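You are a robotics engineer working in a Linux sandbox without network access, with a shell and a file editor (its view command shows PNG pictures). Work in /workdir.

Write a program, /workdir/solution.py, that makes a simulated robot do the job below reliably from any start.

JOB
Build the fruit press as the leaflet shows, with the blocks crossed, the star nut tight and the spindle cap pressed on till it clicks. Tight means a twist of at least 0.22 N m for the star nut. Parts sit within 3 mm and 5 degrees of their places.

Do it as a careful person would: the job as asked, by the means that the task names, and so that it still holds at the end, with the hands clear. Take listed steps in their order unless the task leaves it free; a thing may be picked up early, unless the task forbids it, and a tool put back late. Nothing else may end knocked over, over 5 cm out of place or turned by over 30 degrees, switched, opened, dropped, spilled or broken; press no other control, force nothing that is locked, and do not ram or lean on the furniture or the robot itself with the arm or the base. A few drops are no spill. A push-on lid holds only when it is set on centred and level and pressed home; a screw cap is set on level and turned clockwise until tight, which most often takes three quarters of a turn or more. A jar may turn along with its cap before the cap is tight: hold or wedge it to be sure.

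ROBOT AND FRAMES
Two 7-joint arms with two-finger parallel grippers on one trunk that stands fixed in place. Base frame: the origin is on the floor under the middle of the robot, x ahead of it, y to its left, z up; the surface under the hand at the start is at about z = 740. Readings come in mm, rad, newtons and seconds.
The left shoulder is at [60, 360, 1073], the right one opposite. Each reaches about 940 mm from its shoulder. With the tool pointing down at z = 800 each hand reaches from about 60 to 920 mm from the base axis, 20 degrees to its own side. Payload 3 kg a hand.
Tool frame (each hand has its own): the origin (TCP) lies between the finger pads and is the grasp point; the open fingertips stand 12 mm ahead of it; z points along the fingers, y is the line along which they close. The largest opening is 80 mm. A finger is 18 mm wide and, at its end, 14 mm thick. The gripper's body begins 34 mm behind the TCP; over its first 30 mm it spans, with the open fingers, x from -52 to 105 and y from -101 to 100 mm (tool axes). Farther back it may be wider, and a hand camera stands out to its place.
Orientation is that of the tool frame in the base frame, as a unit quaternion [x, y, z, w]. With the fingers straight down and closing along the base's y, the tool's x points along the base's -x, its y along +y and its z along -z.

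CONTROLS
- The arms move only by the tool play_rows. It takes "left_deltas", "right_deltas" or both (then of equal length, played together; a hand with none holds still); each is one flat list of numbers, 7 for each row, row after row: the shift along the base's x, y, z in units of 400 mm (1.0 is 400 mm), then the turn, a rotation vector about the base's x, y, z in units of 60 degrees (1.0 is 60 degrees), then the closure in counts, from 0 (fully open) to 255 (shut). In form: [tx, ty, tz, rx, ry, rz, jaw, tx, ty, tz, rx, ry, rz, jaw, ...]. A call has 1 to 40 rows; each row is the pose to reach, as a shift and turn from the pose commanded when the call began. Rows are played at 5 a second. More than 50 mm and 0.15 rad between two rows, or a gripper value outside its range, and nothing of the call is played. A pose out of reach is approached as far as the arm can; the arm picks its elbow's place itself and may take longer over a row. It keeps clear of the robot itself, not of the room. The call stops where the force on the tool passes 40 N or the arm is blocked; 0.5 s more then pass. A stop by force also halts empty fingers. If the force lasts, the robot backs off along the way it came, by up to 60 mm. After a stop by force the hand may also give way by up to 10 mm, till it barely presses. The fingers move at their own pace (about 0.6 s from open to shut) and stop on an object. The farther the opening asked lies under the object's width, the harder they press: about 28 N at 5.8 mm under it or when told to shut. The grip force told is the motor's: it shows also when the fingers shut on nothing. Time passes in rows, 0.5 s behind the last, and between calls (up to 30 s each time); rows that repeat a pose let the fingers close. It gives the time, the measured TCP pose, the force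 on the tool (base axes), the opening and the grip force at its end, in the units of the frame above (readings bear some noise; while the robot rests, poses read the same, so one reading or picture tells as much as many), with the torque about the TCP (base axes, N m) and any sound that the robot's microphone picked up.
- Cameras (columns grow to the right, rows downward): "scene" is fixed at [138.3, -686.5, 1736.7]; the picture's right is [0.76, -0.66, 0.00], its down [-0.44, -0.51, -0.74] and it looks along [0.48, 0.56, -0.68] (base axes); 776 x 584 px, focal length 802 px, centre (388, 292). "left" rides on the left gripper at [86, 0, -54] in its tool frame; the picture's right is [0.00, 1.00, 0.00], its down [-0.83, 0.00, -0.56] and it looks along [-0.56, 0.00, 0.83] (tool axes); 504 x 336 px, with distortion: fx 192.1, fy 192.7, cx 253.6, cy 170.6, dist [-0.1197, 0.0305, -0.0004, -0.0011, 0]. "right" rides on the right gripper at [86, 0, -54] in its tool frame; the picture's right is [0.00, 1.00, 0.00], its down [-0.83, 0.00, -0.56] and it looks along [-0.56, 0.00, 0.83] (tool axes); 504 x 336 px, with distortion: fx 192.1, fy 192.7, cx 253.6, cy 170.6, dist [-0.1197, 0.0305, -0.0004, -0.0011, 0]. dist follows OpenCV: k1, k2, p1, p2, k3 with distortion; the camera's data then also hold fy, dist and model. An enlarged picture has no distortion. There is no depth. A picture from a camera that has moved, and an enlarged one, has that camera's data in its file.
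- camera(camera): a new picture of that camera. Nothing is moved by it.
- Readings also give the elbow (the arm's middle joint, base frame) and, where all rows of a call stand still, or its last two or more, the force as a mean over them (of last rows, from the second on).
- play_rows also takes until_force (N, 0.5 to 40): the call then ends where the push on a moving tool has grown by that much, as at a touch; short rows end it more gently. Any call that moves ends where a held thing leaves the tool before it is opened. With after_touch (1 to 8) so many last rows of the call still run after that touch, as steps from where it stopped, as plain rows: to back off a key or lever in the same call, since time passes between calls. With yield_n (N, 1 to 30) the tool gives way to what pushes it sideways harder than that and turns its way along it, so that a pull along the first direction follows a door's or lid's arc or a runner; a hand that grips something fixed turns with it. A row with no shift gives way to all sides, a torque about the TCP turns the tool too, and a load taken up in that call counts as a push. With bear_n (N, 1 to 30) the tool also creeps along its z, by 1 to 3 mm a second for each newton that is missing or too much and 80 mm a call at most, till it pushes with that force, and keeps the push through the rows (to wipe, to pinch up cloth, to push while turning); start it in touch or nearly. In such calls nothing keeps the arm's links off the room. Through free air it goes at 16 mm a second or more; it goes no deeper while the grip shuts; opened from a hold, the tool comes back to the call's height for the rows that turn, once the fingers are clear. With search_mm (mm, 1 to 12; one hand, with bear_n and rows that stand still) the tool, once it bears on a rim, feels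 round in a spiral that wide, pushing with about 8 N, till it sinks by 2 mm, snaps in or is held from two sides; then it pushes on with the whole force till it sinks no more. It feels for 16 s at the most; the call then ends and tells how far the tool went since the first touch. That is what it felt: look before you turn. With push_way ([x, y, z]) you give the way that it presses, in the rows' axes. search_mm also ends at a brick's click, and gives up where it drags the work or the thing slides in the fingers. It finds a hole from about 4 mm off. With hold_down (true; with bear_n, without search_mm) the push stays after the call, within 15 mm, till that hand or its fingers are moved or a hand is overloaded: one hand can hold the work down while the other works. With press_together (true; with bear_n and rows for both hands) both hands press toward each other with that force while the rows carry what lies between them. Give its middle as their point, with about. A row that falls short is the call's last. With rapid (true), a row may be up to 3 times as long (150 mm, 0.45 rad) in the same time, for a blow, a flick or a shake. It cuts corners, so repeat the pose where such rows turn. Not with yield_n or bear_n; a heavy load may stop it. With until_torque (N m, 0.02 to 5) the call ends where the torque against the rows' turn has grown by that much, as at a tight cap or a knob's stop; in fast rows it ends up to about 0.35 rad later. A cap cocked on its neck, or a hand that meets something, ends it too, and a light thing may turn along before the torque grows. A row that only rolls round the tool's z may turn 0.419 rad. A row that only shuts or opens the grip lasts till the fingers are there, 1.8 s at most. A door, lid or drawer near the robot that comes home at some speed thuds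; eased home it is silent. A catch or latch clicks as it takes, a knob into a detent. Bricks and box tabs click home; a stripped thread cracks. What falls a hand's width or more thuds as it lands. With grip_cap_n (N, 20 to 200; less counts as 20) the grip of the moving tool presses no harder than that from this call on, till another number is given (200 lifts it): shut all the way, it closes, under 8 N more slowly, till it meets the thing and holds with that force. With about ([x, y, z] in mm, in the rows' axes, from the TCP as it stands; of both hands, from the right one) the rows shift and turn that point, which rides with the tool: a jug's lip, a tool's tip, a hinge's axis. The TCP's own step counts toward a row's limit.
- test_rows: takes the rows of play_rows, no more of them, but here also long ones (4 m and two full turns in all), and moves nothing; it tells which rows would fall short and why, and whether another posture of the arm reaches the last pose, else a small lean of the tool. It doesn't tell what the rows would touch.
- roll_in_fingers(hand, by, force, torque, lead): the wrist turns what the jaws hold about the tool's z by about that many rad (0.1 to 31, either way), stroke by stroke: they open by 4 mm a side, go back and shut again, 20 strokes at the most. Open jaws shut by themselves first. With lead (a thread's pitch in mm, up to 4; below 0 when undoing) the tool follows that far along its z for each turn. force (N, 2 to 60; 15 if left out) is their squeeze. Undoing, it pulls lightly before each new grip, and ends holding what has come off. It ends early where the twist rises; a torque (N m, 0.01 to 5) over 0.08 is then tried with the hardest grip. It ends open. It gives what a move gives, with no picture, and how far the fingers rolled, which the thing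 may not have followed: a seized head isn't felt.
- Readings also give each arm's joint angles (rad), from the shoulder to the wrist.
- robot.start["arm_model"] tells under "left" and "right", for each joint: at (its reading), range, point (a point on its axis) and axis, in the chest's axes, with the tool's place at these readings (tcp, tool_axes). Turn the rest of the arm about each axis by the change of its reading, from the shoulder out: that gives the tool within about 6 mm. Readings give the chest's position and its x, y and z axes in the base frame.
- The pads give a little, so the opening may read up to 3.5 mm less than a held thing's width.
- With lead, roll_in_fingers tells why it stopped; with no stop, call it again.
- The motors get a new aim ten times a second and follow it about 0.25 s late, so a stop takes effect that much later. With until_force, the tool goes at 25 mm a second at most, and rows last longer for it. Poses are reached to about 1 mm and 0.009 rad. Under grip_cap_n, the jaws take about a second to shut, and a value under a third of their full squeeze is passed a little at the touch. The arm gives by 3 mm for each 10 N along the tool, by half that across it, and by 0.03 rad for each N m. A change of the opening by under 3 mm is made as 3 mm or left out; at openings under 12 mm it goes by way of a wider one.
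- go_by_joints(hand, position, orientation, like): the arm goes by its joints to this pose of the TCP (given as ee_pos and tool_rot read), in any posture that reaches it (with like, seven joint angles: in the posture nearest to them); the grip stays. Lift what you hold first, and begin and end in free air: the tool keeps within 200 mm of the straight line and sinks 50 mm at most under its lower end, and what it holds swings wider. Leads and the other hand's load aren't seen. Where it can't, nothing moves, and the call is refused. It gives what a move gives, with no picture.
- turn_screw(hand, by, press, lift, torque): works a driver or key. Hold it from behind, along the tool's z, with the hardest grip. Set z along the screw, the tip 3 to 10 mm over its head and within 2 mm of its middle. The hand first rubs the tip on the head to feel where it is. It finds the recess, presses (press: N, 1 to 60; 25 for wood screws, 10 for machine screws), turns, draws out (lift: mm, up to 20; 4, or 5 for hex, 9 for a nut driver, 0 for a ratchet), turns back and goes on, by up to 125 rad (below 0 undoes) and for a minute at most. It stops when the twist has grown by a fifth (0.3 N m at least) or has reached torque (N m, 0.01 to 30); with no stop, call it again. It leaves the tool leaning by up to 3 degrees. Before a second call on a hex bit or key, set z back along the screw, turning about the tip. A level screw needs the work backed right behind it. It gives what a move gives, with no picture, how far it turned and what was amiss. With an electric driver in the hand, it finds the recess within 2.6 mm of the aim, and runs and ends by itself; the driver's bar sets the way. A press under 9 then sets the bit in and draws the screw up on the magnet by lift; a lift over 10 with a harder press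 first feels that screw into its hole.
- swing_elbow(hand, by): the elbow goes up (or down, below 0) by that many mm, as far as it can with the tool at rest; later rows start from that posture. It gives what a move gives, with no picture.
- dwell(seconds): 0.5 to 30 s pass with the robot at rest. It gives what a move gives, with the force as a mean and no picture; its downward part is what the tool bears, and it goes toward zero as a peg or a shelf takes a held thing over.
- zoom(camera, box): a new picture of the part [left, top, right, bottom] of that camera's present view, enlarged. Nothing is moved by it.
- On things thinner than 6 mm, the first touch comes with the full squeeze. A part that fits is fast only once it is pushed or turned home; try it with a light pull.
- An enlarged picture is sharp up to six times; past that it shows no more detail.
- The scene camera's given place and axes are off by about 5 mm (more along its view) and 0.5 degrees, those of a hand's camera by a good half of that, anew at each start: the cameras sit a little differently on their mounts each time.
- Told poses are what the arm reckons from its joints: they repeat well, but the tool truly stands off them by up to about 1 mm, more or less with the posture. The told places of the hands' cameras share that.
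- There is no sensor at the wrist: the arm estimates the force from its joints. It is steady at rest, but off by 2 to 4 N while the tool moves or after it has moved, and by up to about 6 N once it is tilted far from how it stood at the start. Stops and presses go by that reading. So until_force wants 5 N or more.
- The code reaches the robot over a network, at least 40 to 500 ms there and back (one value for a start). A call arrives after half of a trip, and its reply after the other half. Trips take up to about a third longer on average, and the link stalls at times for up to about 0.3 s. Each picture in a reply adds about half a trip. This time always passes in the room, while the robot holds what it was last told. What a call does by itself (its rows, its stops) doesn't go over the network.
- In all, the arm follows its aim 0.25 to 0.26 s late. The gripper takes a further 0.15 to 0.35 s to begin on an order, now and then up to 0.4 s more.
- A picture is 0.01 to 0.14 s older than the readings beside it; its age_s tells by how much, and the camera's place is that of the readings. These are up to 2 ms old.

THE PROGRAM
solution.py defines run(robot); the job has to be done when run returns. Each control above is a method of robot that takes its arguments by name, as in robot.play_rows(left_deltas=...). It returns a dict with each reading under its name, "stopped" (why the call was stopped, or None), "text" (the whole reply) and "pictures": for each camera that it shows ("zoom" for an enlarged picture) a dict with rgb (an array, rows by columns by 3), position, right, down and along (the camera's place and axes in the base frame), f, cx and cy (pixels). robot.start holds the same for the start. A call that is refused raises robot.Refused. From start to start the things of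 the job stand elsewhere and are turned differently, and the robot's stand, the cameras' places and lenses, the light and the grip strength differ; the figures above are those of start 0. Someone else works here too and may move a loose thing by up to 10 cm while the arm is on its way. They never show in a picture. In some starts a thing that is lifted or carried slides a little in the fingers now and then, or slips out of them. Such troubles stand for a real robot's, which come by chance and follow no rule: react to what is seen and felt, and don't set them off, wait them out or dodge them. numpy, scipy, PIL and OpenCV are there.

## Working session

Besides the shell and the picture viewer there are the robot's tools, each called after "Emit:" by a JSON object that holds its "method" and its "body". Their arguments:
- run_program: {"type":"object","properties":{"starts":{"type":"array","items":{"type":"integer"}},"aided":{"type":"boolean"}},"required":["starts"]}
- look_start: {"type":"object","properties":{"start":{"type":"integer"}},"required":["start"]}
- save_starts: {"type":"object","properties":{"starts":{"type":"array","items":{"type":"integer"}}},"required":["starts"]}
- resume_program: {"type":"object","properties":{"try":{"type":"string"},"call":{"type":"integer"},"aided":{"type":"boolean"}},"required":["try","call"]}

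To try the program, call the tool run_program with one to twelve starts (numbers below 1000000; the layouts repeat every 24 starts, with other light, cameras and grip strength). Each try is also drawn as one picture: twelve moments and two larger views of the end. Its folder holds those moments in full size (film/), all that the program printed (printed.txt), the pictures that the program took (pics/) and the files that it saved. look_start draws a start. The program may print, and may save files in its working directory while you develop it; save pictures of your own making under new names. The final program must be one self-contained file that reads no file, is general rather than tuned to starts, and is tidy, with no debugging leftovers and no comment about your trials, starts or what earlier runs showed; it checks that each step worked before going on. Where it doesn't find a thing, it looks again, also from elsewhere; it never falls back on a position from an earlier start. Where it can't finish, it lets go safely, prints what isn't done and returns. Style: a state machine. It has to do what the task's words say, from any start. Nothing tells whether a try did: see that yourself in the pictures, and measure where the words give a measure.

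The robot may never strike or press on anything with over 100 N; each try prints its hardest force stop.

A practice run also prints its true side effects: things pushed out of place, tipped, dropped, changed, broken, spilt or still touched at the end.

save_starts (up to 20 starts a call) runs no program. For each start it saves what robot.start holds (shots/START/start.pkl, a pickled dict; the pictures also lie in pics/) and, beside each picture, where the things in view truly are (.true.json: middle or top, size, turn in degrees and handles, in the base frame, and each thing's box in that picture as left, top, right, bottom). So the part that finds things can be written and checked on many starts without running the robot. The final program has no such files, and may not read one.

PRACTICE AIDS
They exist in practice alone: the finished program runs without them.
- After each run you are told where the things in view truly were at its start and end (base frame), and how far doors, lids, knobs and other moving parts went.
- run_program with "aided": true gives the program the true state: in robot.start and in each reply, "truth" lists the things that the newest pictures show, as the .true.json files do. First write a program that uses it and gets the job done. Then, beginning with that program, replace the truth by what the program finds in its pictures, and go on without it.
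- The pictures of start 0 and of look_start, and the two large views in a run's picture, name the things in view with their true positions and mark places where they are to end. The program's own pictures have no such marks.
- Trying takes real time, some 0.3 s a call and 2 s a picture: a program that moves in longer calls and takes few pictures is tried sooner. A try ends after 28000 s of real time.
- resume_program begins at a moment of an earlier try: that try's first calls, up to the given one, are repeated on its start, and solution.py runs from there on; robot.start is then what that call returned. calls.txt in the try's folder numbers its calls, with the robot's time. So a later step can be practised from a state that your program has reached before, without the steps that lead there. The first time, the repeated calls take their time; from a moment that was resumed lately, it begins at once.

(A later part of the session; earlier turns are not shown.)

```bash
cd /workdir; cat src/h_builder.py
```

```text
# ---------------------------------------------------------------------------------------------
# The state machine

class State(Enum):
    SURVEY = auto()
    CHOOSE = auto()
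    CALIBRATE = auto()
    EXAMINE = auto()
    PICK = auto()
    SLIDE = auto()
    DRAG = auto()
    GAUGE = auto()
    SET_DOWN = auto()
    INSERT = auto()
    VERIFY = auto()
    TIGHTEN = auto()
    PRESS = auto()
    RECOVER = auto()
    INSPECT = auto()
    LEAVE = auto()
    DONE = auto()


LOOKOUTS = [[("left", 660, 400), ("left", 660, 130), ("right", 660, -130), ("right", 660, -380)],
            [("left", 790, 400), ("left", 790, 130)],
            [("left", 570, 400), ("left", 570, 130)],
            [("right", 790, -130), ("right", 790, -380), ("right", 570, -130), ("right", 570, -380)]]
CALIBRATION_POSES = [(-170, 34), (-185, 8), (-115, 18), (-55, 0), (0, -18), (55, 0)]    # turn and lean, degrees
FRAME_OUTLINE = np.vstack([at_height(circle(68, 12), RING_TOP), (0, 0, SPINDLE_TOP)])
NUDGES = [(0, -1.3), (0, 1.3), (1.3, 0), (-1.3, 0)]                                     # in the axes of a part that sticks
CLEAR_HEIGHT = 1010.0
FAINT, PLAIN = 0.35, 0.55       # scores of a part in the press


class Builder:
    def __init__(self, robot):
        self.robot = robot
        self.arms = {side: Arm(robot, side) for side in ("left", "right")}
        self.bench = Bench()
        self.planner = Planner(self.bench, list(self.arms.values()))
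        self.frame_goal = None
        self.arranged = False
        self.job = None
        self.held = None            # pose of the job's thing in the tool, while the jaws hold it
        self.grasp_width = None     # how wide the jaws stood when that pose was found
        self.suspect = None         # the thing to be examined
        self.trouble = None
        self.patience = 30          # how many more setbacks and detours are put up with
        self.surveys = self.strokes = 0
        self.state = State.SURVEY

    def run(self):
        while self.state is not State.DONE:
            try:
                self.state = getattr(self, self.state.name.lower())()
            except (Trouble, self.robot.Refused) as trouble:
                print(f"{self.state.name.lower()}: {trouble}")
                self.trouble = trouble
                self.patience -= 1
                self.state = State.RECOVER if self.patience > -8 else State.DONE
        self.report()

    def report(self):
        bench = self.bench
        counts = Counter(step.kind.name for step in STEPS if step not in bench.built)
        undone = [f"{count} x {name} not in place" for name, count in counts.items()]
        undone += ["the star nut is not tight"] * (not bench.tight) + ["the cap has not clicked"] * (not bench.clicked)
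        print("Not done: " + "; ".join(undone) if undone else "The fruit press is built.")

    # Moving about

    def travel(self, arm, goal):
        """Up, across and down to the goal, clear of all that is known."""
        if arm.is_twisted:
            arm.swing()
        load = self.job.thing if self.held is not None and arm is self.job.arm else None
        relief, start = self.bench.relief(without=load), arm.tool
        skin = hand_skin(arm.opening) if load is None else np.vstack([hand_skin(arm.width), apply(self.held, load.kind.skin)])
        level, margin = 0.0, 15 if load is None else 25
        for step in (start, *arm.between(start, goal, pace=15.0)):
            points = np.vstack([apply(step, skin), arm.forearm(step)])
            level = max(level, step[2, 3] + max(relief.overlap(points, 12), TABLE + 20 - points[:, 2].min()) + margin)
        if start[2, 3] < level:
            arm.go(shift(z=level - start[2, 3]) @ start)
        arm.cruise(shift(z=max(0.0, level - goal[2, 3])) @ goal)
        if goal[2, 3] < level:
            arm.go(goal)

    def take_turn(self, arm):
        """Gets the other arm out of the way."""
        other = self.other(arm)
        if apart(other.tool, other.rest)[0] > 30:
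            other.swing(other.rest)

    def other(self, arm):
        return next(other for other in self.arms.values() if other is not arm)

    def let_go(self):
        self.job.arm.set_opening(self.job.grip.width + self.job.grip.slack)
        self.held = None

    def calibrated(self):
        return all(arm.calibrated for arm in self.arms.values())

    def grasp(self):
        """The grip that the hand really has."""
        return Grip(inv(self.held), self.job.grip.width, self.job.grip.slack)

    def holds(self, thing):
        return self.held is not None and thing is self.job.thing

    # Looking

    def sight(self, view, thing, reach, rise, screens=()):
        """Brings the pose of a resting thing up to date, unless it is hidden behind things that are known."""
        kind, shape, guess = thing.kind, thing.kind.shape, thing.pose
        screens = [*screens, *((other.kind.shape, other.pose) for other in self.bench.things()
                               if other is not thing and not self.holds(other) and apart(other.pose, guess)[0] < 220)]
        if len(view.edges_of(shape, guess, screens)[0]) < 25:
            return
        twist = 0.0 if thing.is_round else min(0.2, reach / 50)
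        sighting = locate(view, shape, guess, reach, rise, twist, screens, 4 if reach > 5 else 1)
        if kind is CAP and reach > 5:
            spot = upright((*thing.middle[:2], apply(guess, kind.skin)[:, 2].min()))
            other = max((locate(view, shape, spot @ lie.pose, reach, 3, lie.period / 2, screens, 3) for lie in kind.lies
                         if lie.period or abs(lie.pose[2, 2] - guess[2, 2]) > 0.5), key=lambda found: found.evidence)
            sighting = other if other.evidence > sighting.evidence + 3 else sighting
        if sighting.score < 0.75 * kind.least:
            raise Trouble(f"the {kind.name} doesn't show where it was", suspect=thing)
        thing.pose = sighting.pose

    def look_at(self, arm, thing, reach, rise, screens=()):
        outline = FRAME_OUTLINE if thing.kind is FRAME_KIND else thing.kind.shape.bounds
        points = apply(thing.pose, outline)
        view = arm.look(np.vstack([points + reach + 3, points - reach - 3]), least=45.0)
        self.sight(view, thing, reach, rise, screens)
        return view

    def has_slid(self, view):
        """Whether there are signs that the held thing isn't in the jaws as it was."""
        job, shape, guess = self.job, self.job.thing.kind.shape, view.tool @ self.held
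        screens = [(part.kind.shape, part.pose) for part in self.bench.press()]
        kept = fit([view], shape, guess, view.tool, (0.7, 0.5, 0.7, 0.005, 0.01, 0.005), screens)
        slid = search([view], shape, guess, view.tool, lattice(x=span(7, 0.7), z=span(7, 0.7), ry=span(0.24, 0.03)),
                      (1.5, 0.7, 1.5, 0.01, 0.03, 0.01), screens)
        signs = kept.score < 0.58 or slid.evidence - kept.evidence > 0.1 * slid.count or abs(job.arm.width - self.grasp_width) > 0.35
        return signs and job.gaugings < job.tries + 2

    def sight_seat(self, view, part, lifts, twist=0.16):
        """Finds how high a part sits on the spindle or in its slot, and how it is turned. Tells how well it shows."""
        shape, axes, twist = part.kind.shape, part.pose, twist if part.kind.period else 0.0
        screens = [(other.kind.shape, other.pose) for other in self.bench.press() if other is not part]
        spread = (0.15, 0.15, 2, 0.003, 0.003, 0.03 if twist else 1e-5)
        sighting = fit([view], shape, axes, axes, spread, screens)
        found = search([view], shape, axes, axes, lattice(z=np.arange(*lifts, 0.5), rz=span(twist, 0.02)), spread, screens, 2)
        if found.score > sighting.score + (0.1 if sighting.score > 0.7 else 0.0):
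            sighting = found
        change = inv(axes) @ sighting.pose
        part.seat = part.seat @ upright((0, 0, change[2, 3]), yaw_of(change))
        return sighting.score

    def look_over_seat(self, reach):
        """A view of the frame and the held part, and whether enough of the frame shows to bring its pose up to date."""
        arm, shape, frame = self.job.arm, self.job.thing.kind.shape, self.bench.frame
        view = arm.look(np.vstack([apply(frame.pose, FRAME_OUTLINE), apply(arm.tool @ self.held, shape.bounds)]))
        screens = [(shape, view.tool @ self.held)]
        frame_shows = len(view.edges_of(FRAME, frame.pose, screens)[0]) > 100
        if frame_shows:
            self.sight(view, frame, reach, 2, screens)
        return view, frame_shows

    def over_seat(self, lift, aside=(0, 0)):
        """The tool's pose that has the held part so far over its seat, and so far aside in its own axes."""
        return self.bench.frame.pose @ self.job.target @ shift(*aside, lift) @ inv(self.held)

    def lift_over(self, goal):
        return self.job.arm.tool[2, 3] - goal[2, 3]

    # States

    def survey(self):
        """Looks over the table from above till all that is needed is found; each time from other spots."""
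        bench, views, searched = self.bench, [], 0
        nudge = turned((min(self.surveys, 1) * 35, 0), 2.4 * self.surveys)
        self.surveys += 1
        for lookouts in LOOKOUTS:
            for side, *spot in lookouts:
                arm = self.arms[side]
                self.take_turn(arm)
                if self.held is None:
                    arm.opening = FULL_OPENING
                self.travel(arm, arm.vantage(np.append(spot + nudge, TABLE), PI, rad(34), 400))
                views.append(arm.look(apply(arm.tool @ CAMERA_IN_TOOL, [(-300, -270, 400), (300, 170, 400)])))
                bench.note_room(views[-1])
            if bench.frame.pose is None:
                bench.find_frame(views)
            if bench.frame.pose is None:
                continue
            if not self.calibrated():
                return State.CALIBRATE
            if bench.rack.pose is None:
                bench.find_rack(views)
            if bench.rack.pose is not None:
                bench.find_parts(views[searched:])
                searched = len(views)
                if not any(bench.lacking(kind) for kind in KINDS):
                    break
        for kind in KINDS:
            if searched and bench.lacking(kind):
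                bench.find_stray(kind, views)
        return State.CHOOSE

    def choose(self):
        bench = self.bench
        if self.held is not None:
            return State.INSERT if self.job.step else State.SET_DOWN
        if self.patience <= 0:
            return State.LEAVE
        if bench.frame.pose is not None and not self.calibrated():
            return State.CALIBRATE
        if bench.frame.pose is None or bench.rack.pose is None:
            self.patience -= 4
            return State.SURVEY
        if NUT_STEP in bench.built and not bench.tight:
            return State.TIGHTEN
        if len(bench.built) == len(STEPS):
            return State.INSPECT
        wanted = bench.next_steps()[0].kind
        things = [thing for thing in bench.loose if thing.kind is wanted]
        if not things:
            print(f"no {wanted.name} is in sight")
            self.patience -= 4
            return State.SURVEY
        job = None
        if not self.arranged:
            if self.frame_goal is None:
                self.frame_goal = self.planner.frame_place()
            job = self.planner.arranging_job(self.frame_goal)
            self.arranged = job is None
        job = job or self.planner.next_job()
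        self.suspect = next((thing for thing in things if not thing.examined), None)
        if job is None and self.suspect:
            return State.EXAMINE
        job = job or cheapest(self.planner.dragging_job(thing) for thing in things)
        if job is None:
            print(f"no hand can bring a {wanted.name} to its place")
            self.patience -= 3
            for thing in things:
                bench.forget(thing)
            self.frame_goal, self.arranged = None, False
            return State.SURVEY
        self.job, self.suspect, job.thing.pose = job, job.thing, job.start
        return State.EXAMINE if job.thing.doubtful and job.thing is not bench.frame else State.PICK

    def calibrate(self):
        """Finds how a camera sits on its mount, from pictures of the frame taken all round."""
        arm, frame, views = [arm for arm in self.arms.values() if not arm.calibrated][-1], self.bench.frame, []
        self.take_turn(arm)
        for turn, lean in CALIBRATION_POSES:
            middle = apply(frame.pose, (0, 0, RING_TOP))
            self.travel(arm, arm.vantage(middle, arm.bearing(middle) + arm.sense * rad(turn), rad(lean), 215, aside=35))
            views.append((self.look_at(arm, frame, 18, 10), frame.pose))
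        marks = np.vstack([at_height(circle(60, 4), RING_TOP), (0, 0, SPINDLE_TOP)])
        for _ in range(2):
            fits = [fit([view], FRAME, where, shift(*apply(where, (0, 0, RING_TOP))), (5, 5, 5, 0.03, 0.03, 0.03)).pose
                    for view, where in views]
            seen = [apply(inv(view.camera) @ where, marks) for (view, _), where in zip(views, fits)]

            def misses(amounts):
                mount, where = pose(amounts[:3], amounts[3:6]), frame.pose @ upright(amounts[6:9], amounts[9])
                return np.ravel([apply(view.told @ mount, points) - apply(where, marks) for (view, _), points in zip(views, seen)])

            amounts = least_squares(misses, np.zeros(10), loss="soft_l1", x_scale=[1, 1, 1, 0.01, 0.01, 0.01, 1, 1, 1, 0.01]).x
            error = np.sqrt(np.mean(misses(amounts) ** 2))
            if error > 1.5:
                raise Trouble("the pictures of the frame don't agree")
            arm.mount, frame.pose = pose(amounts[:3], amounts[3:6]), frame.pose @ upright(amounts[6:9], amounts[9])
            views = [(View(view.picture, arm.mount, view.width), frame.pose) for view, _ in views]
        arm.calibrated = True
        return State.SURVEY if self.calibrated() else State.CALIBRATE

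    def examine(self):
        """Looks from three sides at a thing that may be tipped, or gone."""
        thing = self.suspect
        arm, shape, views = min(self.arms.values(), key=lambda arm: norm(thing.middle - arm.shoulder)), thing.kind.shape, []
        self.take_turn(arm)
        bounds = np.vstack([apply(thing.pose, shape.bounds) + margin for margin in (-30, 30)])
        for turn in rad([-180, -100, 0]):
            self.travel(arm, arm.vantage(thing.middle, arm.bearing(thing.middle) + arm.sense * turn, rad(8), 320))
            views.append(arm.look(bounds))
        sighting = pinpoint(views, shape, thing.pose, 0.0 if thing.is_round else 0.2, self.bench.screens(thing.middle, without=thing))
        if sighting.score + sighting.closure < 0.9:
            raise Trouble(f"the {thing.kind.name} is not there", missing=thing)
        thing.pose, thing.doubtful, thing.examined = sighting.pose, False, True
        return State.CHOOSE

    def pick(self):
        job = self.job
< truncated lines 299-300 >
...g.kind is STAVE and thing.pose[2, 3] > TABLE + 5 and abs(thing.pose[2, 2]) > 0.999
        self.take_turn(arm)
        arm.opening = min(grip.width + grip.slack, FULL_OPENING)
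        try:
            self.travel(arm, shift(z=HOVER) @ thing.pose @ grip.tool)
        except Trouble:
            thing.shunned.append(thing.pose @ grip.tool)
            raise
        self.look_at(arm, thing, 15, 0 if on_level else 10)
        if apart(thing.pose, planned)[1] > 0.3 or norm((thing.pose - planned)[2, :3]) > 0.1:
            raise Trouble(f"the {thing.kind.name} lies otherwise than it seemed")
        clear = apply(thing.pose, thing.kind.skin)[:, 2].max() + 5 - apply(thing.pose, grip.skin)[:, 2].min()
        if arm.move(shift(z=min(clear, HOVER)) @ thing.pose @ grip.tool, pace=5.0, until_force=10):
            thing.shunned.append(arm.tool)
            raise Trouble(f"the hand met something on its way to the {thing.kind.name}", suspect=thing)
        self.look_at(arm, thing, 4, 0 if on_level else 2)
        goal = thing.pose @ grip.tool
        arm.settle(shift(z=self.lift_over(goal)) @ goal, within=0.8)
        if arm.move(goal, pace=4.0, until_force=8) and apart(arm.tool, goal)[0] > 2.5:
            thing.shunned.append(goal)
            raise Trouble(f"the fingers met something over the {thing.kind.name}", suspect=thing)
        self.look_at(arm, thing, 3, 0 if on_level else 1)
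        arm.settle(thing.pose @ grip.tool, within=0.6)
        arm.set_opening(0)
        if not arm.spans(grip.width):
            raise Trouble(f"the jaws missed the {thing.kind.name}", suspect=thing)
        if thing is self.bench.frame:
            return State.SLIDE
        if not grip.width:
            return State.DRAG
        self.held = inv(arm.tool) @ thing.pose
        self.held[1, 3] = inv(grip.tool)[1, 3]
        job.start = job.start if job.tries else thing.pose
        arm.go(shift(z=26) @ arm.tool, pace=8.0)
        self.grasp_width = arm.width
        return State.INSERT if job.step else State.SET_DOWN

    def slide(self):
        """Draws the frame over the table by its upper ring. The hand also pulls upward, so that the frame doesn't tip."""
        job, frame = self.job, self.bench.frame
        arm, start, way = job.arm, job.arm.tool, place_of(job.target - frame.pose) * (1, 1, 0)
        path = [(0, 2), (0, 4), (0, 6), *((share, 7 + 2 * share) for share in np.linspace(0, 1, int(norm(way) / 2) + 2)),
                (1, 6), (0.99, 3), (0.99, 1), (0.99, 1)]
        stopped = arm.play([shift(*share * way + (0, 0, lift)) @ start for share, lift in path])
        frame.pose = shift(*place_of(arm.tool - start)[:2]) @ frame.pose
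        self.let_go()
        self.patience -= 1
        arm.go(shift(z=HOVER + 40) @ arm.tool, pace=15.0)
        self.look_at(arm, frame, 25, 2)
        arm.require(stopped)
        return State.CHOOSE

    def drag(self):
        """Draws a thing out of a tight spot, with the shut fingertips pressed lightly on its top."""
        job = self.job
        arm, thing, way = job.arm, job.thing, shift(*place_of(job.target - job.start))
        thing.doubtful, thing.examined, thing.shunned = True, False, []
        self.patience -= 1
        if not arm.move(shift(z=-TOUCH_GAP - 8) @ arm.tool, pace=1.5, until_force=7):
            raise Trouble(f"the fingertips missed the {thing.kind.name}")
        pressed = shift(z=-2) @ arm.tool
        arm.go(pressed, way @ pressed, shift(z=8) @ way @ pressed, pace=5.0)
        thing.pose = way @ thing.pose
        arm.go(shift(z=HOVER) @ arm.tool, pace=15.0)
        return State.CHOOSE

    def gauge(self):
        """Shows the held thing to the other hand's camera, which tells its tilt; the hand's own then tells its place."""
        job = self.job
        arm, other, shape = job.arm, self.other(job.arm), job.thing.kind.shape
        job.gaugings += 1
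        self.travel(arm, hand_pose((660, self.bench.rack.pose[1, 3] - 280 + arm.sense * 190, 960), PI, rad(35)))
        guess, axes = arm.tool @ self.held, arm.tool
        bounds = np.vstack([apply(guess, shape.bounds) + margin for margin in (-25, 25)])
        self.travel(other, other.vantage(bounds.mean(0), -other.sense * PI / 2, rad(-35), 420))
        across, own = other.look(bounds), arm.look(bounds)
        screens = hand_screens(arm.tool, arm.width) + [(part.kind.shape, part.pose) for part in self.bench.press()]
        shifts, stiff = lattice(x=span(6, 0.6), z=span(6, 0.6)), (1.5, 0.5, 1.5, 0.003, 0.003, 0.003)
        kept = search([across], shape, guess, axes, shifts, stiff, screens), fit([own], shape, guess, axes, (0.5, *stiff[1:]))
        choices = []
        for tilt in (-0.6, 0.0, 0.6):
            tilted = search([across], shape, stepped(guess, axes, (0, 0, 0, 0, tilt, 0)), axes,
                            lattice(x=span(20, 1), z=span(20, 1), ry=span(0.33, 0.03)), (3, 0.5, 3, 0.003, 0.05, 0.003), screens)
            choices.append((tilted, search([own], shape, tilted.pose, axes, shifts, stiff)))
        slid = max(choices, key=lambda pair: sum(found.evidence for found in pair))
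        self.grasp_width = arm.width
        if sum(found.evidence for found in slid) > sum(max(found.evidence, 0) + 0.05 * found.count for found in kept):
            self.held = inv(axes) @ slid[1].pose
            if job.step and not self.planner.reseat(job, self.grasp()):
                job.step, job.target = None, job.start
        return State.CHOOSE

    def set_down(self):
        """Lowers the held thing till it touches, and lets go. One that the hand can't bring level is left to settle."""
        job = self.job
        arm, thing = job.arm, job.thing
        level = hold_at(arm, self.grasp(), [job.target], self.bench.relief(without=thing), 3) is not None
        goal = job.target @ (inv(self.held) if level else job.grip.tool)
        self.take_turn(arm)
        self.travel(arm, shift(z=HOVER) @ goal)
        if self.has_slid(arm.look(apply(arm.tool @ self.held, thing.kind.shape.bounds))):
            return State.GAUGE
        arm.settle(shift(z=HOVER) @ goal, within=0.8)
        touched = arm.move(shift(z=14) @ goal, pace=5.0, until_force=8) or arm.move(shift(z=-14) @ goal, pace=2.0, until_force=6)
        early, last_try = self.lift_over(goal) > 10, job.tries >= 5 or self.patience <= 0
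        if not arm.spans(job.grip.width) or ((not touched or (early and level)) and not last_try):
            raise Trouble(f"the {thing.kind.name} has not come to stand")
        thing.pose = job.target if early else shift(*place_of(arm.tool - goal)) @ job.target
        thing.doubtful, thing.examined, thing.shunned = early or not level, False, []
        self.let_go()
        self.patience -= 1
        arm.go(shift(z=45) @ arm.tool, pace=15.0)
        self.look_at(arm, thing, 8, 4)
        return State.CHOOSE

    def insert(self):
        job = self.job
        arm, step = job.arm, job.step
        entry = step.entry - step.seat[2, 3]
        self.take_turn(arm)
        self.travel(arm, self.over_seat(entry + 28))
        view, frame_shows = self.look_over_seat(8)
        if self.has_slid(view):
            return State.GAUGE
        if not frame_shows:
            self.travel(arm, shift(*place_of(self.bench.frame.pose - view.camera)[:2]) @ arm.tool)
            self.look_over_seat(8)
            self.travel(arm, self.over_seat(entry + 28))
        arm.settle(self.over_seat(entry + 28), within=1.0)
        arm.require(arm.move(self.over_seat(entry + 3), pace=5.0, until_force=9))
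        self.look_over_seat(2)
        arm.settle(self.over_seat(entry + 3), within=0.6)
        arm.heard, end = "", step.slide or -4
        if not arm.move(self.over_seat(entry - 5), pace=1.0, until_force=9):
            arm.move(*(self.over_seat(lift, (0, aside)) for lift, aside in step.bow), self.over_seat(end), pace=4.0, until_force=9)
        for aside in NUDGES:
            lift = self.lift_over(self.over_seat(0))
            if lift < step.slide + 6 or lift > entry + 3 or not arm.spans(job.grip.width):
                break
            arm.go(self.over_seat(lift + 3), pace=3.0)
            if not arm.move(self.over_seat(lift + 3, aside), self.over_seat(lift - 4, aside), pace=1.5, until_force=12):
                arm.move(self.over_seat(end), pace=3.0, until_force=10)
        if self.lift_over(self.over_seat(0)) > step.slide + 6 or not arm.spans(job.grip.width):
            raise Trouble(f"the {step.kind.name} doesn't go in")
        if step is CAP_STEP:
            return State.PRESS
        self.let_go()
        return State.VERIFY

    def verify(self):
        """Looks at the part aslant, in doubt till two views agree; one that isn't seated is taken up again."""
        job, bench = self.job, self.bench
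        arm, thing, kind, heading, seats = job.arm, job.thing, job.thing.kind, yaw_of(job.arm.tool), []
        thing.pose = bench.frame.pose @ job.target
        top = apply(thing.pose, (0, 0, max(kind.skin[:, 2].max(), RING_TOP - job.target[2, 3])))
        for swing in rad([0, 50, -50, 100, -100]):
            part = Fitted(kind, bench.frame, job.target)
            self.travel(arm, arm.vantage(top, heading + swing, rad(8), 190))
            view = self.look_at(arm, bench.frame, 3, 2, [(kind.shape, part.pose)])
            if self.sight_seat(view, part, (-4, 25)) < (PLAIN if thing.doubtful else FAINT):
                continue
            lift, turn = apart(job.target, part.seat)
            seated, agreed = lift < 5 and (turn < rad(3.5) or kind is NUT), any(apart(seat, part.seat)[0] < 2.5 for seat in seats)
            if seated and (agreed or not thing.doubtful):
                bench.loose.remove(thing)
                bench.built[job.step] = part
                return State.CHOOSE
            if agreed:
                print(f"the {kind.name} is {lift:.0f} mm and {np.degrees(turn):.0f} degrees off its seat")
                thing.pose, job.tries = part.pose, job.tries + 1
                self.patience -= 1
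                return State.PICK if self.patience > 0 else State.LEAVE
            seats.append(part.seat)
        raise Trouble(f"the {kind.name} doesn't show in the press", missing=thing)

    def tighten(self):
        """One stroke on the star nut. It is tight when the hand's twist falls far enough as the jaws let go."""
        bench, nut = self.bench, self.bench.built[NUT_STEP]
        self.strokes += 1
        if self.strokes > 24:
            return State.LEAVE
        hold = self.planner.wrench_hold(nut)
        arm, grasp = hold.arm, inv(nut.pose) @ hold.pose @ WRENCH.tool
        self.take_turn(arm)
        arm.opening = WRENCH.width + WRENCH.slack
        self.travel(arm, shift(z=35) @ nut.pose @ grasp)
        if self.sight_seat(self.look_at(arm, bench.frame, 3, 2), nut, (-3, 3), 0.3) < FAINT:
            raise Trouble("the star nut doesn't show on the spindle")
        arm.go(nut.pose @ grasp, pace=10.0)
        arm.settle(nut.pose @ grasp, within=0.6)
        arm.set_opening(0)
        if not arm.spans(WRENCH.width):
            raise Trouble("the jaws missed the star nut")
        arm.go(shift(z=-1) @ arm.tool)
        axis, heading, height = place_of(nut.pose), arm.heading(arm.tool, arm.roll), nut.seat[2, 3] - NUT_HOME
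        if arm.screw(axis, arm.clockwise_room(arm.tool) - 0.5, LEAD, 0.04 if height < 3.5 else 0.2, until_torque=0.3):
            for _ in range(10):
                if arm.torque[2] < 0.5:
                    arm.screw(axis, rad(2), LEAD, 0.04)
        twist, turn = arm.torque[2], heading - arm.heading(arm.tool, arm.roll)
        arm.set_opening(WRENCH.width + WRENCH.slack)
        nut.seat = nut.seat @ upright((0, 0, -LEAD * turn / (2 * PI)), -turn)
        bench.tight = twist - arm.torque[2] > 0.36 and nut.seat[2, 3] < NUT_HOME + 2.5
        return State.CHOOSE

    def press(self):
        """Pushes the cap down on the spindle, harder each time, till it clicks."""
        arm = self.job.arm
        for force in (12, 20, 30, None):
            self.bench.clicked = "snap" in arm.heard or "click" in arm.heard
            if self.bench.clicked:
                self.let_go()
                return State.VERIFY
            if force:
                arm.move(self.over_seat(-6), pace=1.0, until_force=force)
        raise Trouble("the cap doesn't click")

    def recover(self):
        """Gets the hands clear, then tries again, puts the load down or looks for what is missing."""
        bench, job = self.bench, self.job
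        suspect, missing = (getattr(self.trouble, name, None) for name in ("suspect", "missing"))
        if suspect is not None:
            suspect.doubtful = True
            if suspect is bench.frame or suspect.examined:
                missing = suspect
        lost = self.held is not None and not job.arm.spans(job.grip.width)
        lost_in_press = lost and job.step and norm(place_of(job.arm.tool - self.over_seat(0))[:2]) < 6
        if lost:
            self.held, missing = None, job.thing
        for arm in self.arms.values():
            if arm.opening == 0 and self.held is None:
                arm.set_opening(max(arm.width + 10, job.grip.width + job.grip.slack))
            arm.rise_to(CLEAR_HEIGHT)
        if lost_in_press:
            job.thing.doubtful = True
            return State.VERIFY
        if missing is not None:
            bench.forget(missing)
            if missing is bench.frame:
                self.frame_goal, self.arranged = None, False
            return State.SURVEY
        if self.held is None:
            return State.CHOOSE
        job.tries += 1
        if job.tries > 2 or self.patience <= 0:
            spare = self.planner.spare_place(job) if job.tries > 3 else None
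            job.step, job.target = None, job.start if spare is None else spare
        return State.GAUGE if job.tries < 3 and self.patience > 0 else State.CHOOSE

    def inspect(self):
        """A last look, in doubt from several sides, at the parts that can have turned or risen since they were built in."""
        bench, arm = self.bench, self.job.arm
        top, heading = apply(bench.frame.pose, (0, 0, RING_TOP + 30)), yaw_of(arm.tool)
        unsure = [step for step in STEPS if step.kind in (BLOCK, CAP)]
        for swing in rad([0, 50, -50]):
            self.travel(arm, arm.vantage(top, heading + swing, rad(20), 200))
            view = self.look_at(arm, bench.frame, 3, 2)
            unsure = [step for step in unsure for part in [bench.built[step]]
                      if self.sight_seat(view, part, (-3, 3)) < FAINT or not step.accepts(part.seat)]
            if not unsure:
                break
        for step in unsure:
            del bench.built[step]
        return State.LEAVE

    def leave(self):
        """Takes both hands well clear of the press."""
        left, right = self.arms.values()
        self.take_turn(right)
        for arm in (right, left):
            self.travel(arm, arm.home)
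        return State.DONE


def run(robot):
    Builder(robot).run()
```

```bash
cd /workdir; cat src/e_parts.py src/f_bench.py; sed -n 296,302p src/h_builder.py
```

```text
# ---------------------------------------------------------------------------------------------
# The parts and the leaflet's steps

@dataclass(eq=False)
class Grip:
    tool: np.ndarray        # the TCP in the part's axes
    width: float            # of the part between the pads
    slack: float            # how much wider the jaws stand open round it
    cost: float = 0.0
    builds: bool = True     # False for a grip that only serves to set the part aside

    def __post_init__(self):
        self.skin = apply(self.tool, hand_skin(min(self.width + self.slack, FULL_OPENING)))


def low_tool(x, yaw, lean, gap=2.0):
    """The hand's pose whose fingertips reach down to that gap over the surface."""
    return hand_pose((x, 0, gap + 12 * np.cos(lean) + 9 * abs(np.sin(lean))), yaw, lean)


@dataclass(eq=False)
class Lie:
    """A way to rest on a level surface."""
    pose: np.ndarray        # of the part, from the spot of the surface under its middle
    period: float           # the turn after which it looks the same; 0 if it is round
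    slant: float = 0.0      # how far it is tipped while it is laid down


@dataclass(eq=False)
class Kind:
    name: str
    shape: Shape
    period: float           # as in its upright lie
    least: float            # the score that a sighting needs
    grips: list = field(default_factory=list)
    spots: np.ndarray = None        # where its colour shows
    tint: callable = None           # tells from the colours there whether it can be this kind
    toppled: list = field(default_factory=list)     # its lies besides the upright one
    reversible: bool = False        # it is the same upside down

    def __post_init__(self):
        self.skin, self.lies = self.shape.skin(), [Lie(np.eye(4), self.period), *self.toppled]
        self.shifting_grips = []        # which only serve to move it while it lies toppled
        for lie in self.toppled:
            length, width, height = np.ptp(apply(lie.pose, self.shape.bounds), axis=0)
            self.shifting_grips += [Grip(inv(lie.pose) @ low_tool(x, yaw, rad(lean), max(1.5, height - 20)), width, 12, 1.0, False)
                                    for x in (0, -25)[:1 + (length > 60)] for yaw in (0, PI) for lean in (0, 25)]

    def twins(self, where):
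        """All poses that stand for the same place and have the same end up."""
        return [where @ upright((0, 0, 0), turn) for turn in np.arange(0, 2 * PI - 1e-6, self.period or rad(10))]

    def likenesses(self, where):
        """The twins, and for a reversible part those upside down as well."""
        upside_down = where @ pose((0, 0, self.skin[:, 2].max()), (PI, 0, 0))
        return self.twins(where) + (self.twins(upside_down) if self.reversible else [])


def redness(colours):
    red, green, blue = np.moveaxis(colours, -1, 0)
    return (red - green - 1.2 * abs(green - blue)) / (red + green + blue + 30)


def is_red(colours):
    return np.median(redness(colours)) > 0.07


def is_warm(colours):
    red, green, blue = np.median(colours, axis=0)
    return red > 1.15 * blue and red > 0.9 * green and green > 0.9 * blue


def is_dotted(colours):
    return colours.mean(1).std() > 0.06 * colours.mean() and np.median(redness(colours)) < 0.05


def is_black(colours):
    colour = np.median(colours, axis=0)
    return colour.max() < 85 and np.ptp(colour) < 8 + 0.3 * colour.max()


def low_grips(width, slack, yaw=0.0, ahead=0.0, cost=0.0, builds=True):
    return [Grip(upright((0, 0, 0), yaw) @ low_tool(ahead, 0, lean), width, slack, cost + extra, builds and lean >= 0)
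            for lean, extra in zip(rad([-25, 0, 15, 28, 40]), (0.6, 0.3, 0.0, 0.1, 0.3))]


def raising_grips(lying, width, gap):
    """Grips near the end of a long part that lies in that pose, by which it can be stood on end or laid down."""
    return [Grip(inv(lying) @ low_tool(-28, yaw, rad(lean), gap), width, 12, 2.0, builds=False)
            for yaw, lean in ((0, -28), (PI, 45))]


STAVE_FLAT = Lie(pose((40, 0, 4.05), (0, -PI / 2, 0)) @ upright((0, 0, 0), PI / 2), PI)
STAVE_ON_EDGE = Lie(pose((40, 0, 14.05), (0, -PI / 2, 0)), PI)
BLOCK_ON_SIDE = Lie(pose((0, 9, 15), (PI / 2, 0, 0)), PI)
BLOCK_ON_END = Lie(pose((9, 0, 43), (0, -PI / 2, 0)), PI)
CAP_UPTURNED = Lie(pose((0, 0, 18.5), (0, PI, 0)), 0)
CAP_ON_SIDE = Lie(pose((9.25, 0, 11.1), (0, -PI / 2, 0)), 2 * PI, slant=rad(-10))

FRAME_KIND = Kind("frame", FRAME, PI / 5, 0.6,
                  [Grip(upright((SLOT_RADIUS, 0, 0), yaw) @ hand_pose((2, 0, 107), 0, rad(45)), 13.6, 12) for yaw in (PI / 2, -PI / 2)])
RACK_KIND = Kind("rack", RACK, 2 * PI, 0.45)
FULL_RACK = Kind("rack", LOADED_RACK, 2 * PI, 0.5, [], at_height(rectangle(-170, -100, -80, 80), 0), is_warm)
DRAIN = Kind("drain plate", drain_shape(), 0, 0.55, [Grip(hand_pose((3, 0, 20.5), 0, rad(38)), 25.4, 10)],
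             at_height(np.vstack([circle(radius, 20) for radius in (20, 27, 34, 41)]), 4), is_dotted)
HALF_PLATE = Kind("half plate", half_plate_shape(), 2 * PI, 0.7,
                  [Grip(hand_pose((0, 23.5, 47), PI / 2, rad(15)), 21.8, 5),
                   *(Grip(hand_pose((0, 30, 42), yaw, rad(lean)), width, 12, builds=False) for lean in (0, 20, 35)
                     for yaw, width in ((0, 28.2), (PI / 2, 21.8), (PI, 28.2), (-PI / 2, 21.8)))],
                  at_height([(30, 8), (-30, 8), (25, 25), (-25, 25)], 11.8), is_warm)
STAVE = Kind("stave", stave_shape(), PI, 0.55,
             [Grip(hand_pose((3, 0, 77), 0, rad(38)), 8, 8), Grip(hand_pose((0, 4, 74), PI / 2, rad(38)), 28.1, 10, 2.0, False),
              *raising_grips(STAVE_FLAT.pose, 28.1, 1.5), *raising_grips(STAVE_ON_EDGE.pose, 8, 7.0)],
             np.array([(x, 0, z) for x in (-7, 7) for z in (40, 55, 70)], float), is_warm,
             [STAVE_FLAT, STAVE_ON_EDGE], reversible=True)
BLOCK = Kind("block", block_shape(), PI, 0.72,
             [Grip(hand_pose((12, 0, 20), 0, rad(25)), 30, 7),
              *(Grip(hand_pose((0, 0, 17), 0, rad(lean)), 30, 12, builds=False) for lean in (0, 35)),
              *raising_grips(BLOCK_ON_SIDE.pose, 18, 7.0), *raising_grips(np.eye(4), 30, 2.0)],
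             at_height([(x, y) for x in (-35, -20, 20, 35) for y in (-7, 7)], 18), is_warm,
             [BLOCK_ON_SIDE, BLOCK_ON_END], reversible=True)
WASHER = Kind("washer", washer_shape(), 0, 0.76, low_grips(32.2, 12) + low_grips(32.2, 12, ahead=8, cost=0.5, builds=False)[2:],
              at_height(circle(12, 12), 10), is_warm)
NUT = Kind("star nut", nut_shape(), PI / 2, 0.66,
           low_grips(57.8, 10) + low_grips(45.9, 10, PI / 4, ahead=19, cost=0.5, builds=False)[2:]
           + low_grips(13, 10, ahead=27, cost=1.0, builds=False),
           at_height(np.vstack([circle(radius, 4, -PI / 4, 7 * PI / 4) for radius in (11, 17, 23)]), 17), is_red)
CAP = Kind("spindle cap", cap_shape(), 0, 0.72,
           low_grips(22.2, 12) + [Grip(hand_pose((0, 0, z), 0, rad(lean)) @ shift(z=-7.5), 22.2, 12, 2.0, builds)
                                  for z, lean, builds in ((9.5, 60, True), (8.0, 150, False))],
           at_height(circle(4, 8), 12), is_black, [CAP_UPTURNED, CAP_ON_SIDE])


@dataclass(eq=False)
class Step:
    number: int             # in the leaflet; steps of one number may be taken in any order
    kind: Kind
    seat: np.ndarray        # the part's pose in the frame's axes
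    entry: float            # height of the part's foot where the frame begins to guide it
    slide: float = 0.0      # the last bit of the way, which the fingers can't follow
    bow: tuple = ()         # lifts on the way down and how far along its y the part swerves there

    def accepts(self, seat):
        """Whether a part that sits so is within 3 mm and 5 degrees of its place."""
        turn = wrap(yaw_of(seat) - yaw_of(self.seat), self.kind.period) if self.kind.period else 0.0
        return apart(seat, self.seat)[0] <= 3 and abs(turn) <= rad(5)


STEPS = [
    Step(2, DRAIN, shift(z=FLOOR), SPINDLE_TOP, slide=31.0),
    *(Step(3, HALF_PLATE, upright((0, 0, FLOOR + 4), yaw), RING_TOP, bow=((26, 0), (20, 2), (11, 2), (7, 0.3)))
      for yaw in (0, PI)),
    *(Step(4, STAVE, upright((0, 0, FLOOR), angle) @ upright((SLOT_RADIUS, 0, 0), PI / 2), RING_TOP)
      for angle in np.arange(10) * PI / 5),
    Step(5, BLOCK, upright((0, 0, 110.0), PI / 2), SPINDLE_TOP),
    Step(6, BLOCK, shift(z=128.0), SPINDLE_TOP),
    Step(7, WASHER, shift(z=146.0), SPINDLE_TOP),
    NUT_STEP := Step(8, NUT, shift(z=167.0), SPINDLE_TOP),
    CAP_STEP := Step(9, CAP, shift(z=178.0), SPINDLE_TOP),
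]
KINDS = list(dict.fromkeys(step.kind for step in STEPS))
WRENCH = Grip(hand_pose((0, 0, 16), PI / 4), 35.7, 24)      # the pads lie between the star nut's arms
NUT_HOME, LEAD = 156.0, 2.0
TOUCH_GAP = 6.0
TOUCHES = [Grip(low_tool(0, 0, rad(lean), TOUCH_GAP), 0, 0, lean / 100) for lean in (0, 20, 40)]    # shut fingers over a spot


@dataclass(eq=False)
class Thing:
    kind: Kind
    pose: np.ndarray        # None while it is sought
    doubtful: bool = False  # it may be tipped, or not be there at all
    examined: bool = False  # from several sides, where it lies now
    shunned: list = field(default_factory=list)     # poses of the hand that failed to take it

    @property
    def middle(self):
        return apply(self.pose, self.kind.shape.bounds.mean(0))

    @property
    def is_round(self):
        return not self.kind.period and abs(self.pose[2, 2]) > 0.8


@dataclass(eq=False)
class Fitted:
    """A part that is built in and goes where the frame goes."""
    kind: Kind
    frame: Thing
    seat: np.ndarray

    @property
    def pose(self):
        return self.frame.pose @ self.seat


# ---------------------------------------------------------------------------------------------
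# The bench: what stands where

TABLE, BOARD = 740.0, 750.0
FINE, COARSE = Plan((360, -720), (1060, 760), 1.0), Plan((480, -600), (1000, 640), 2.0)


def disc(radius):
    return cv2.getStructuringElement(cv2.MORPH_ELLIPSE, (2 * round(radius) + 1,) * 2)


class Relief:
    """How high the given things reach over each spot of the table."""

    MARGINS = (0, 1, 3, 6, 12)

    def __init__(self, things):
        heights = np.full(FINE.x.shape, TABLE, np.float32)
        pieces = [apply(thing.pose, np.vstack([at_height(corners, z) for z in levels]))
                  for thing in things for corners, *levels in thing.kind.shape.pieces]
        for corners in sorted(pieces, key=lambda corners: corners[:, 2].max()):
            outline = np.round(16 * (corners[:, :2] - FINE.low) / FINE.cell)[:, ::-1].astype(np.int32)
            cv2.fillConvexPoly(heights, cv2.convexHull(outline), float(corners[:, 2].max()), shift=4)
        self.grown = {margin: cv2.dilate(heights, disc(margin)) for margin in self.MARGINS}

    def height(self, points, margin=0):
        return self.grown[margin][FINE.cells(points)]

    def overlap(self, points, margin):
        """How far the points have to rise to clear everything that is within the margin sideways."""
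        return float((self.height(points, margin) - points[:, 2]).max())

    def crowding(self, points):
        """0 for points that have room, more for tight ones and infinite for those that touch."""
        for margin, cost in ((12, 0.0), (6, 0.3), (3, 0.8), (1, 2.0), (0, 4.0)):
            if self.overlap(points, margin) < 0:
                return cost
        return np.inf


class Bench:
    """The frame, the rack, the loose parts and the ones built in."""

    def __init__(self):
        self.frame, self.rack = Thing(FRAME_KIND, None), Thing(RACK_KIND, None)
        self.loose = []
        self.built = {}                                 # step: fitted part
        self.vanished = []                              # things as they were last thought to stand
        self.tight = self.clicked = False
        self.room = np.zeros(COARSE.x.shape)            # how far bare surface extends round each spot

    @property
    def front(self):
        """How near to the robot the table is known to come."""
        return apply(self.rack.pose, RACK.bounds)[:, 0].min() - 10

    def press(self):
        return [] if self.frame.pose is None else [self.frame, *self.built.values()]

    def things(self, without=None):
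        things = [*([] if without is self.frame else self.press()), self.rack, *self.loose]
        return [thing for thing in things if thing is not without and thing.pose is not None]

    def forget(self, thing):
        if thing in self.loose:
            self.loose.remove(thing)
        self.vanished.append(Thing(thing.kind, thing.pose, examined=thing.examined))
        thing.pose = None

    def relief(self, without=None):
        return Relief(self.things(without))

    def screens(self, point, without=None, within=220.0):
        return [(thing.kind.shape, thing.pose) for thing in self.things(without)
                if norm((place_of(thing.pose) - point)[:2]) < within]

    def next_steps(self):
        """The open steps of the lowest number."""
        steps = [step for step in STEPS if step not in self.built]
        return [step for step in steps if step.number == steps[0].number]

    def lacking(self, kind):
        needed = sum(step.kind is kind and step not in self.built for step in STEPS)
        return needed - sum(thing.kind is kind for thing in self.loose)

    def note_room(self, view):
        """Marks the surface that this view from above shows without any edge."""
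        points = COARSE.points(TABLE + 4)
        flat = np.log(sample(view.image, view.pixels(points), cv2.BORDER_REPLICATE) + 25)
        slope = np.hypot(*(norm(cv2.Sobel(flat, cv2.CV_32F, *order), axis=2) for order in ((1, 0), (0, 1)))) / 8
        bare = (slope < 0.13) & view.sees(points.reshape(-1, 3), margin=4).reshape(slope.shape)
        room = COARSE.cell * cv2.distanceTransform(np.pad(bare, 1).astype(np.uint8), cv2.DIST_L2, 5)[1:-1, 1:-1]
        self.room = np.maximum(self.room, room)

    def sightings(self, kind, views, count, lie=None, least=None):
        """Where things of this kind seem to rest in that lie, the likeliest first."""
        relief, found, lie = self.relief(), [], lie or kind.lies[0]
        sketch, highest = sketch_of(kind.shape, lie.pose), BOARD + (3 if least is None else 23)
        for view in views:
            for spot in proposals(view, sketch, lie.period, TABLE + 5, count):
                support = BOARD if kind is FULL_RACK else max(relief.height(place_of(spot), 6), TABLE + 2)
                guess, screens = view.at_level(spot, support) @ lie.pose, self.screens(place_of(spot))
                if support > highest or view.sees(apply(guess, kind.shape.points), screens).mean() < 0.6:
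                    continue
                sighting = locate(view, kind.shape, guess, 4, 8, 0.08 if lie.period else 0, screens)
                if kind.tint is None or kind.tint(view.colours(apply(sighting.pose, kind.spots))):
                    sighting.pose = view.at_level(sighting.pose @ inv(lie.pose), support) @ lie.pose
                    found.append(sighting)
        return sorted((sighting for sighting in found if sighting.score >= (least or kind.least)), key=lambda s: -s.score)

    def is_paler_than_rack(self, thing, views):
        points = apply(thing.pose, thing.kind.skin)
        top = points[points[:, 2] > points[:, 2].max() - 0.5]
        top, rack = (top + top.mean(0)) / 2, apply(self.rack.pose, RACK_SPOTS)
        ratios = [np.median(view.colours(top)[:, 1]) / np.median(view.colours(rack[view.sees(rack)])[:, 1] + 1)
                  for view in views if view.sees(top).all() and view.sees(rack).mean() > 0.3]
        return np.median(ratios or 9.0) > 1.35

    def credit(self, thing, views):
        """How well the thing's whole outline shows in the best two views; less where one was sought in vain."""
        middle = thing.middle
        found = [locate(view, thing.kind.shape, thing.pose, 4, 0, 0.05, self.screens(middle))
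                 for view in views if view.holds(view.pixels(middle))]
        merits = sorted((sighting.score + sighting.closure) / 2 for sighting in found
                        if sighting.count > 0.5 * max(other.count for other in found))
        doubts = [0.03 if other.examined else 0.15 for other in self.vanished
                  if other.kind is thing.kind and norm(other.middle - middle) < 15]
        return np.mean(merits[-2:] or 0.0) - sum(doubts)

    def is_vacant(self, thing):
        points = apply(thing.pose, thing.kind.skin)
        inner = thing.middle + 0.85 * (points - thing.middle)
        return np.mean(self.relief().height(inner) > points[:, 2].min() + 11) < 0.1

    def find_frame(self, views):
        for sighting in self.sightings(FRAME_KIND, views, 2)[:1]:
            def spout_redness(where):
                spout = apply(where, SPOUT)
                seen = [redness(view.colours(spout))[view.sees(spout, [(FRAME, where)], -8)] for view in views]
                return np.concatenate([*seen, [0.0]]).mean()
            self.frame.pose = max(FRAME_KIND.twins(sighting.pose), key=spout_redness)

    def find_rack(self, views):
        """Finds the rack with its staves still in it."""
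        for sighting in self.sightings(FULL_RACK, views, 2)[:1]:
            self.rack.pose = max((sighting.pose @ upright((0, 0, 0), turn) for turn in (0, PI)),
                                 key=lambda where: sum(locate(view, RACK, where, 4).evidence for view in views))
            self.loose += [Thing(STAVE, self.rack.pose @ slot) for slot in RACK_SLOTS]

    def find_parts(self, views):
        """Finds parts that stand upright, staves apart."""
        for kind in (DRAIN, HALF_PLATE, BLOCK, NUT, WASHER, CAP):
            for sighting in self.sightings(kind, views, 6) if self.lacking(kind) else ():
                thing = Thing(kind, sighting.pose, doubtful=bool(self.vanished))
                if self.lacking(kind) and self.is_vacant(thing):
                    self.loose.append(thing)

    def find_stray(self, kind, views):
        """Finds a part that may have fallen, toppled or come to lean on something."""
        things = [Thing(kind, sighting.pose) for lie in kind.lies for sighting in self.sightings(kind, views, 24, lie, 0.4)]
        things = [thing for thing in things if self.is_vacant(thing)]
        if kind is STAVE:
            things += [thing for slot in RACK_SLOTS for thing in [Thing(kind, self.rack.pose @ slot)]
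                       if all(norm(other.middle - thing.middle) > 20 for other in self.loose)]
            things = [thing for thing in things if self.is_paler_than_rack(thing, views)]
        credits = [self.credit(thing, views) for thing in things]
        if max(credits, default=0.0) > 0.5:
            self.loose.append(things[np.argmax(credits)])
            self.loose[-1].doubtful = True



    def pick(self):
        job = self.job
        arm, thing, grip = job.arm, job.thing, job.grip
        planned, on_level = thing.pose, thing.kind is STAVE and thing.pose[2, 3] > TABLE + 5 and abs(thing.pose[2, 2]) > 0.999
        self.take_turn(arm)
        arm.opening = min(grip.width + grip.slack, FULL_OPENING)
```

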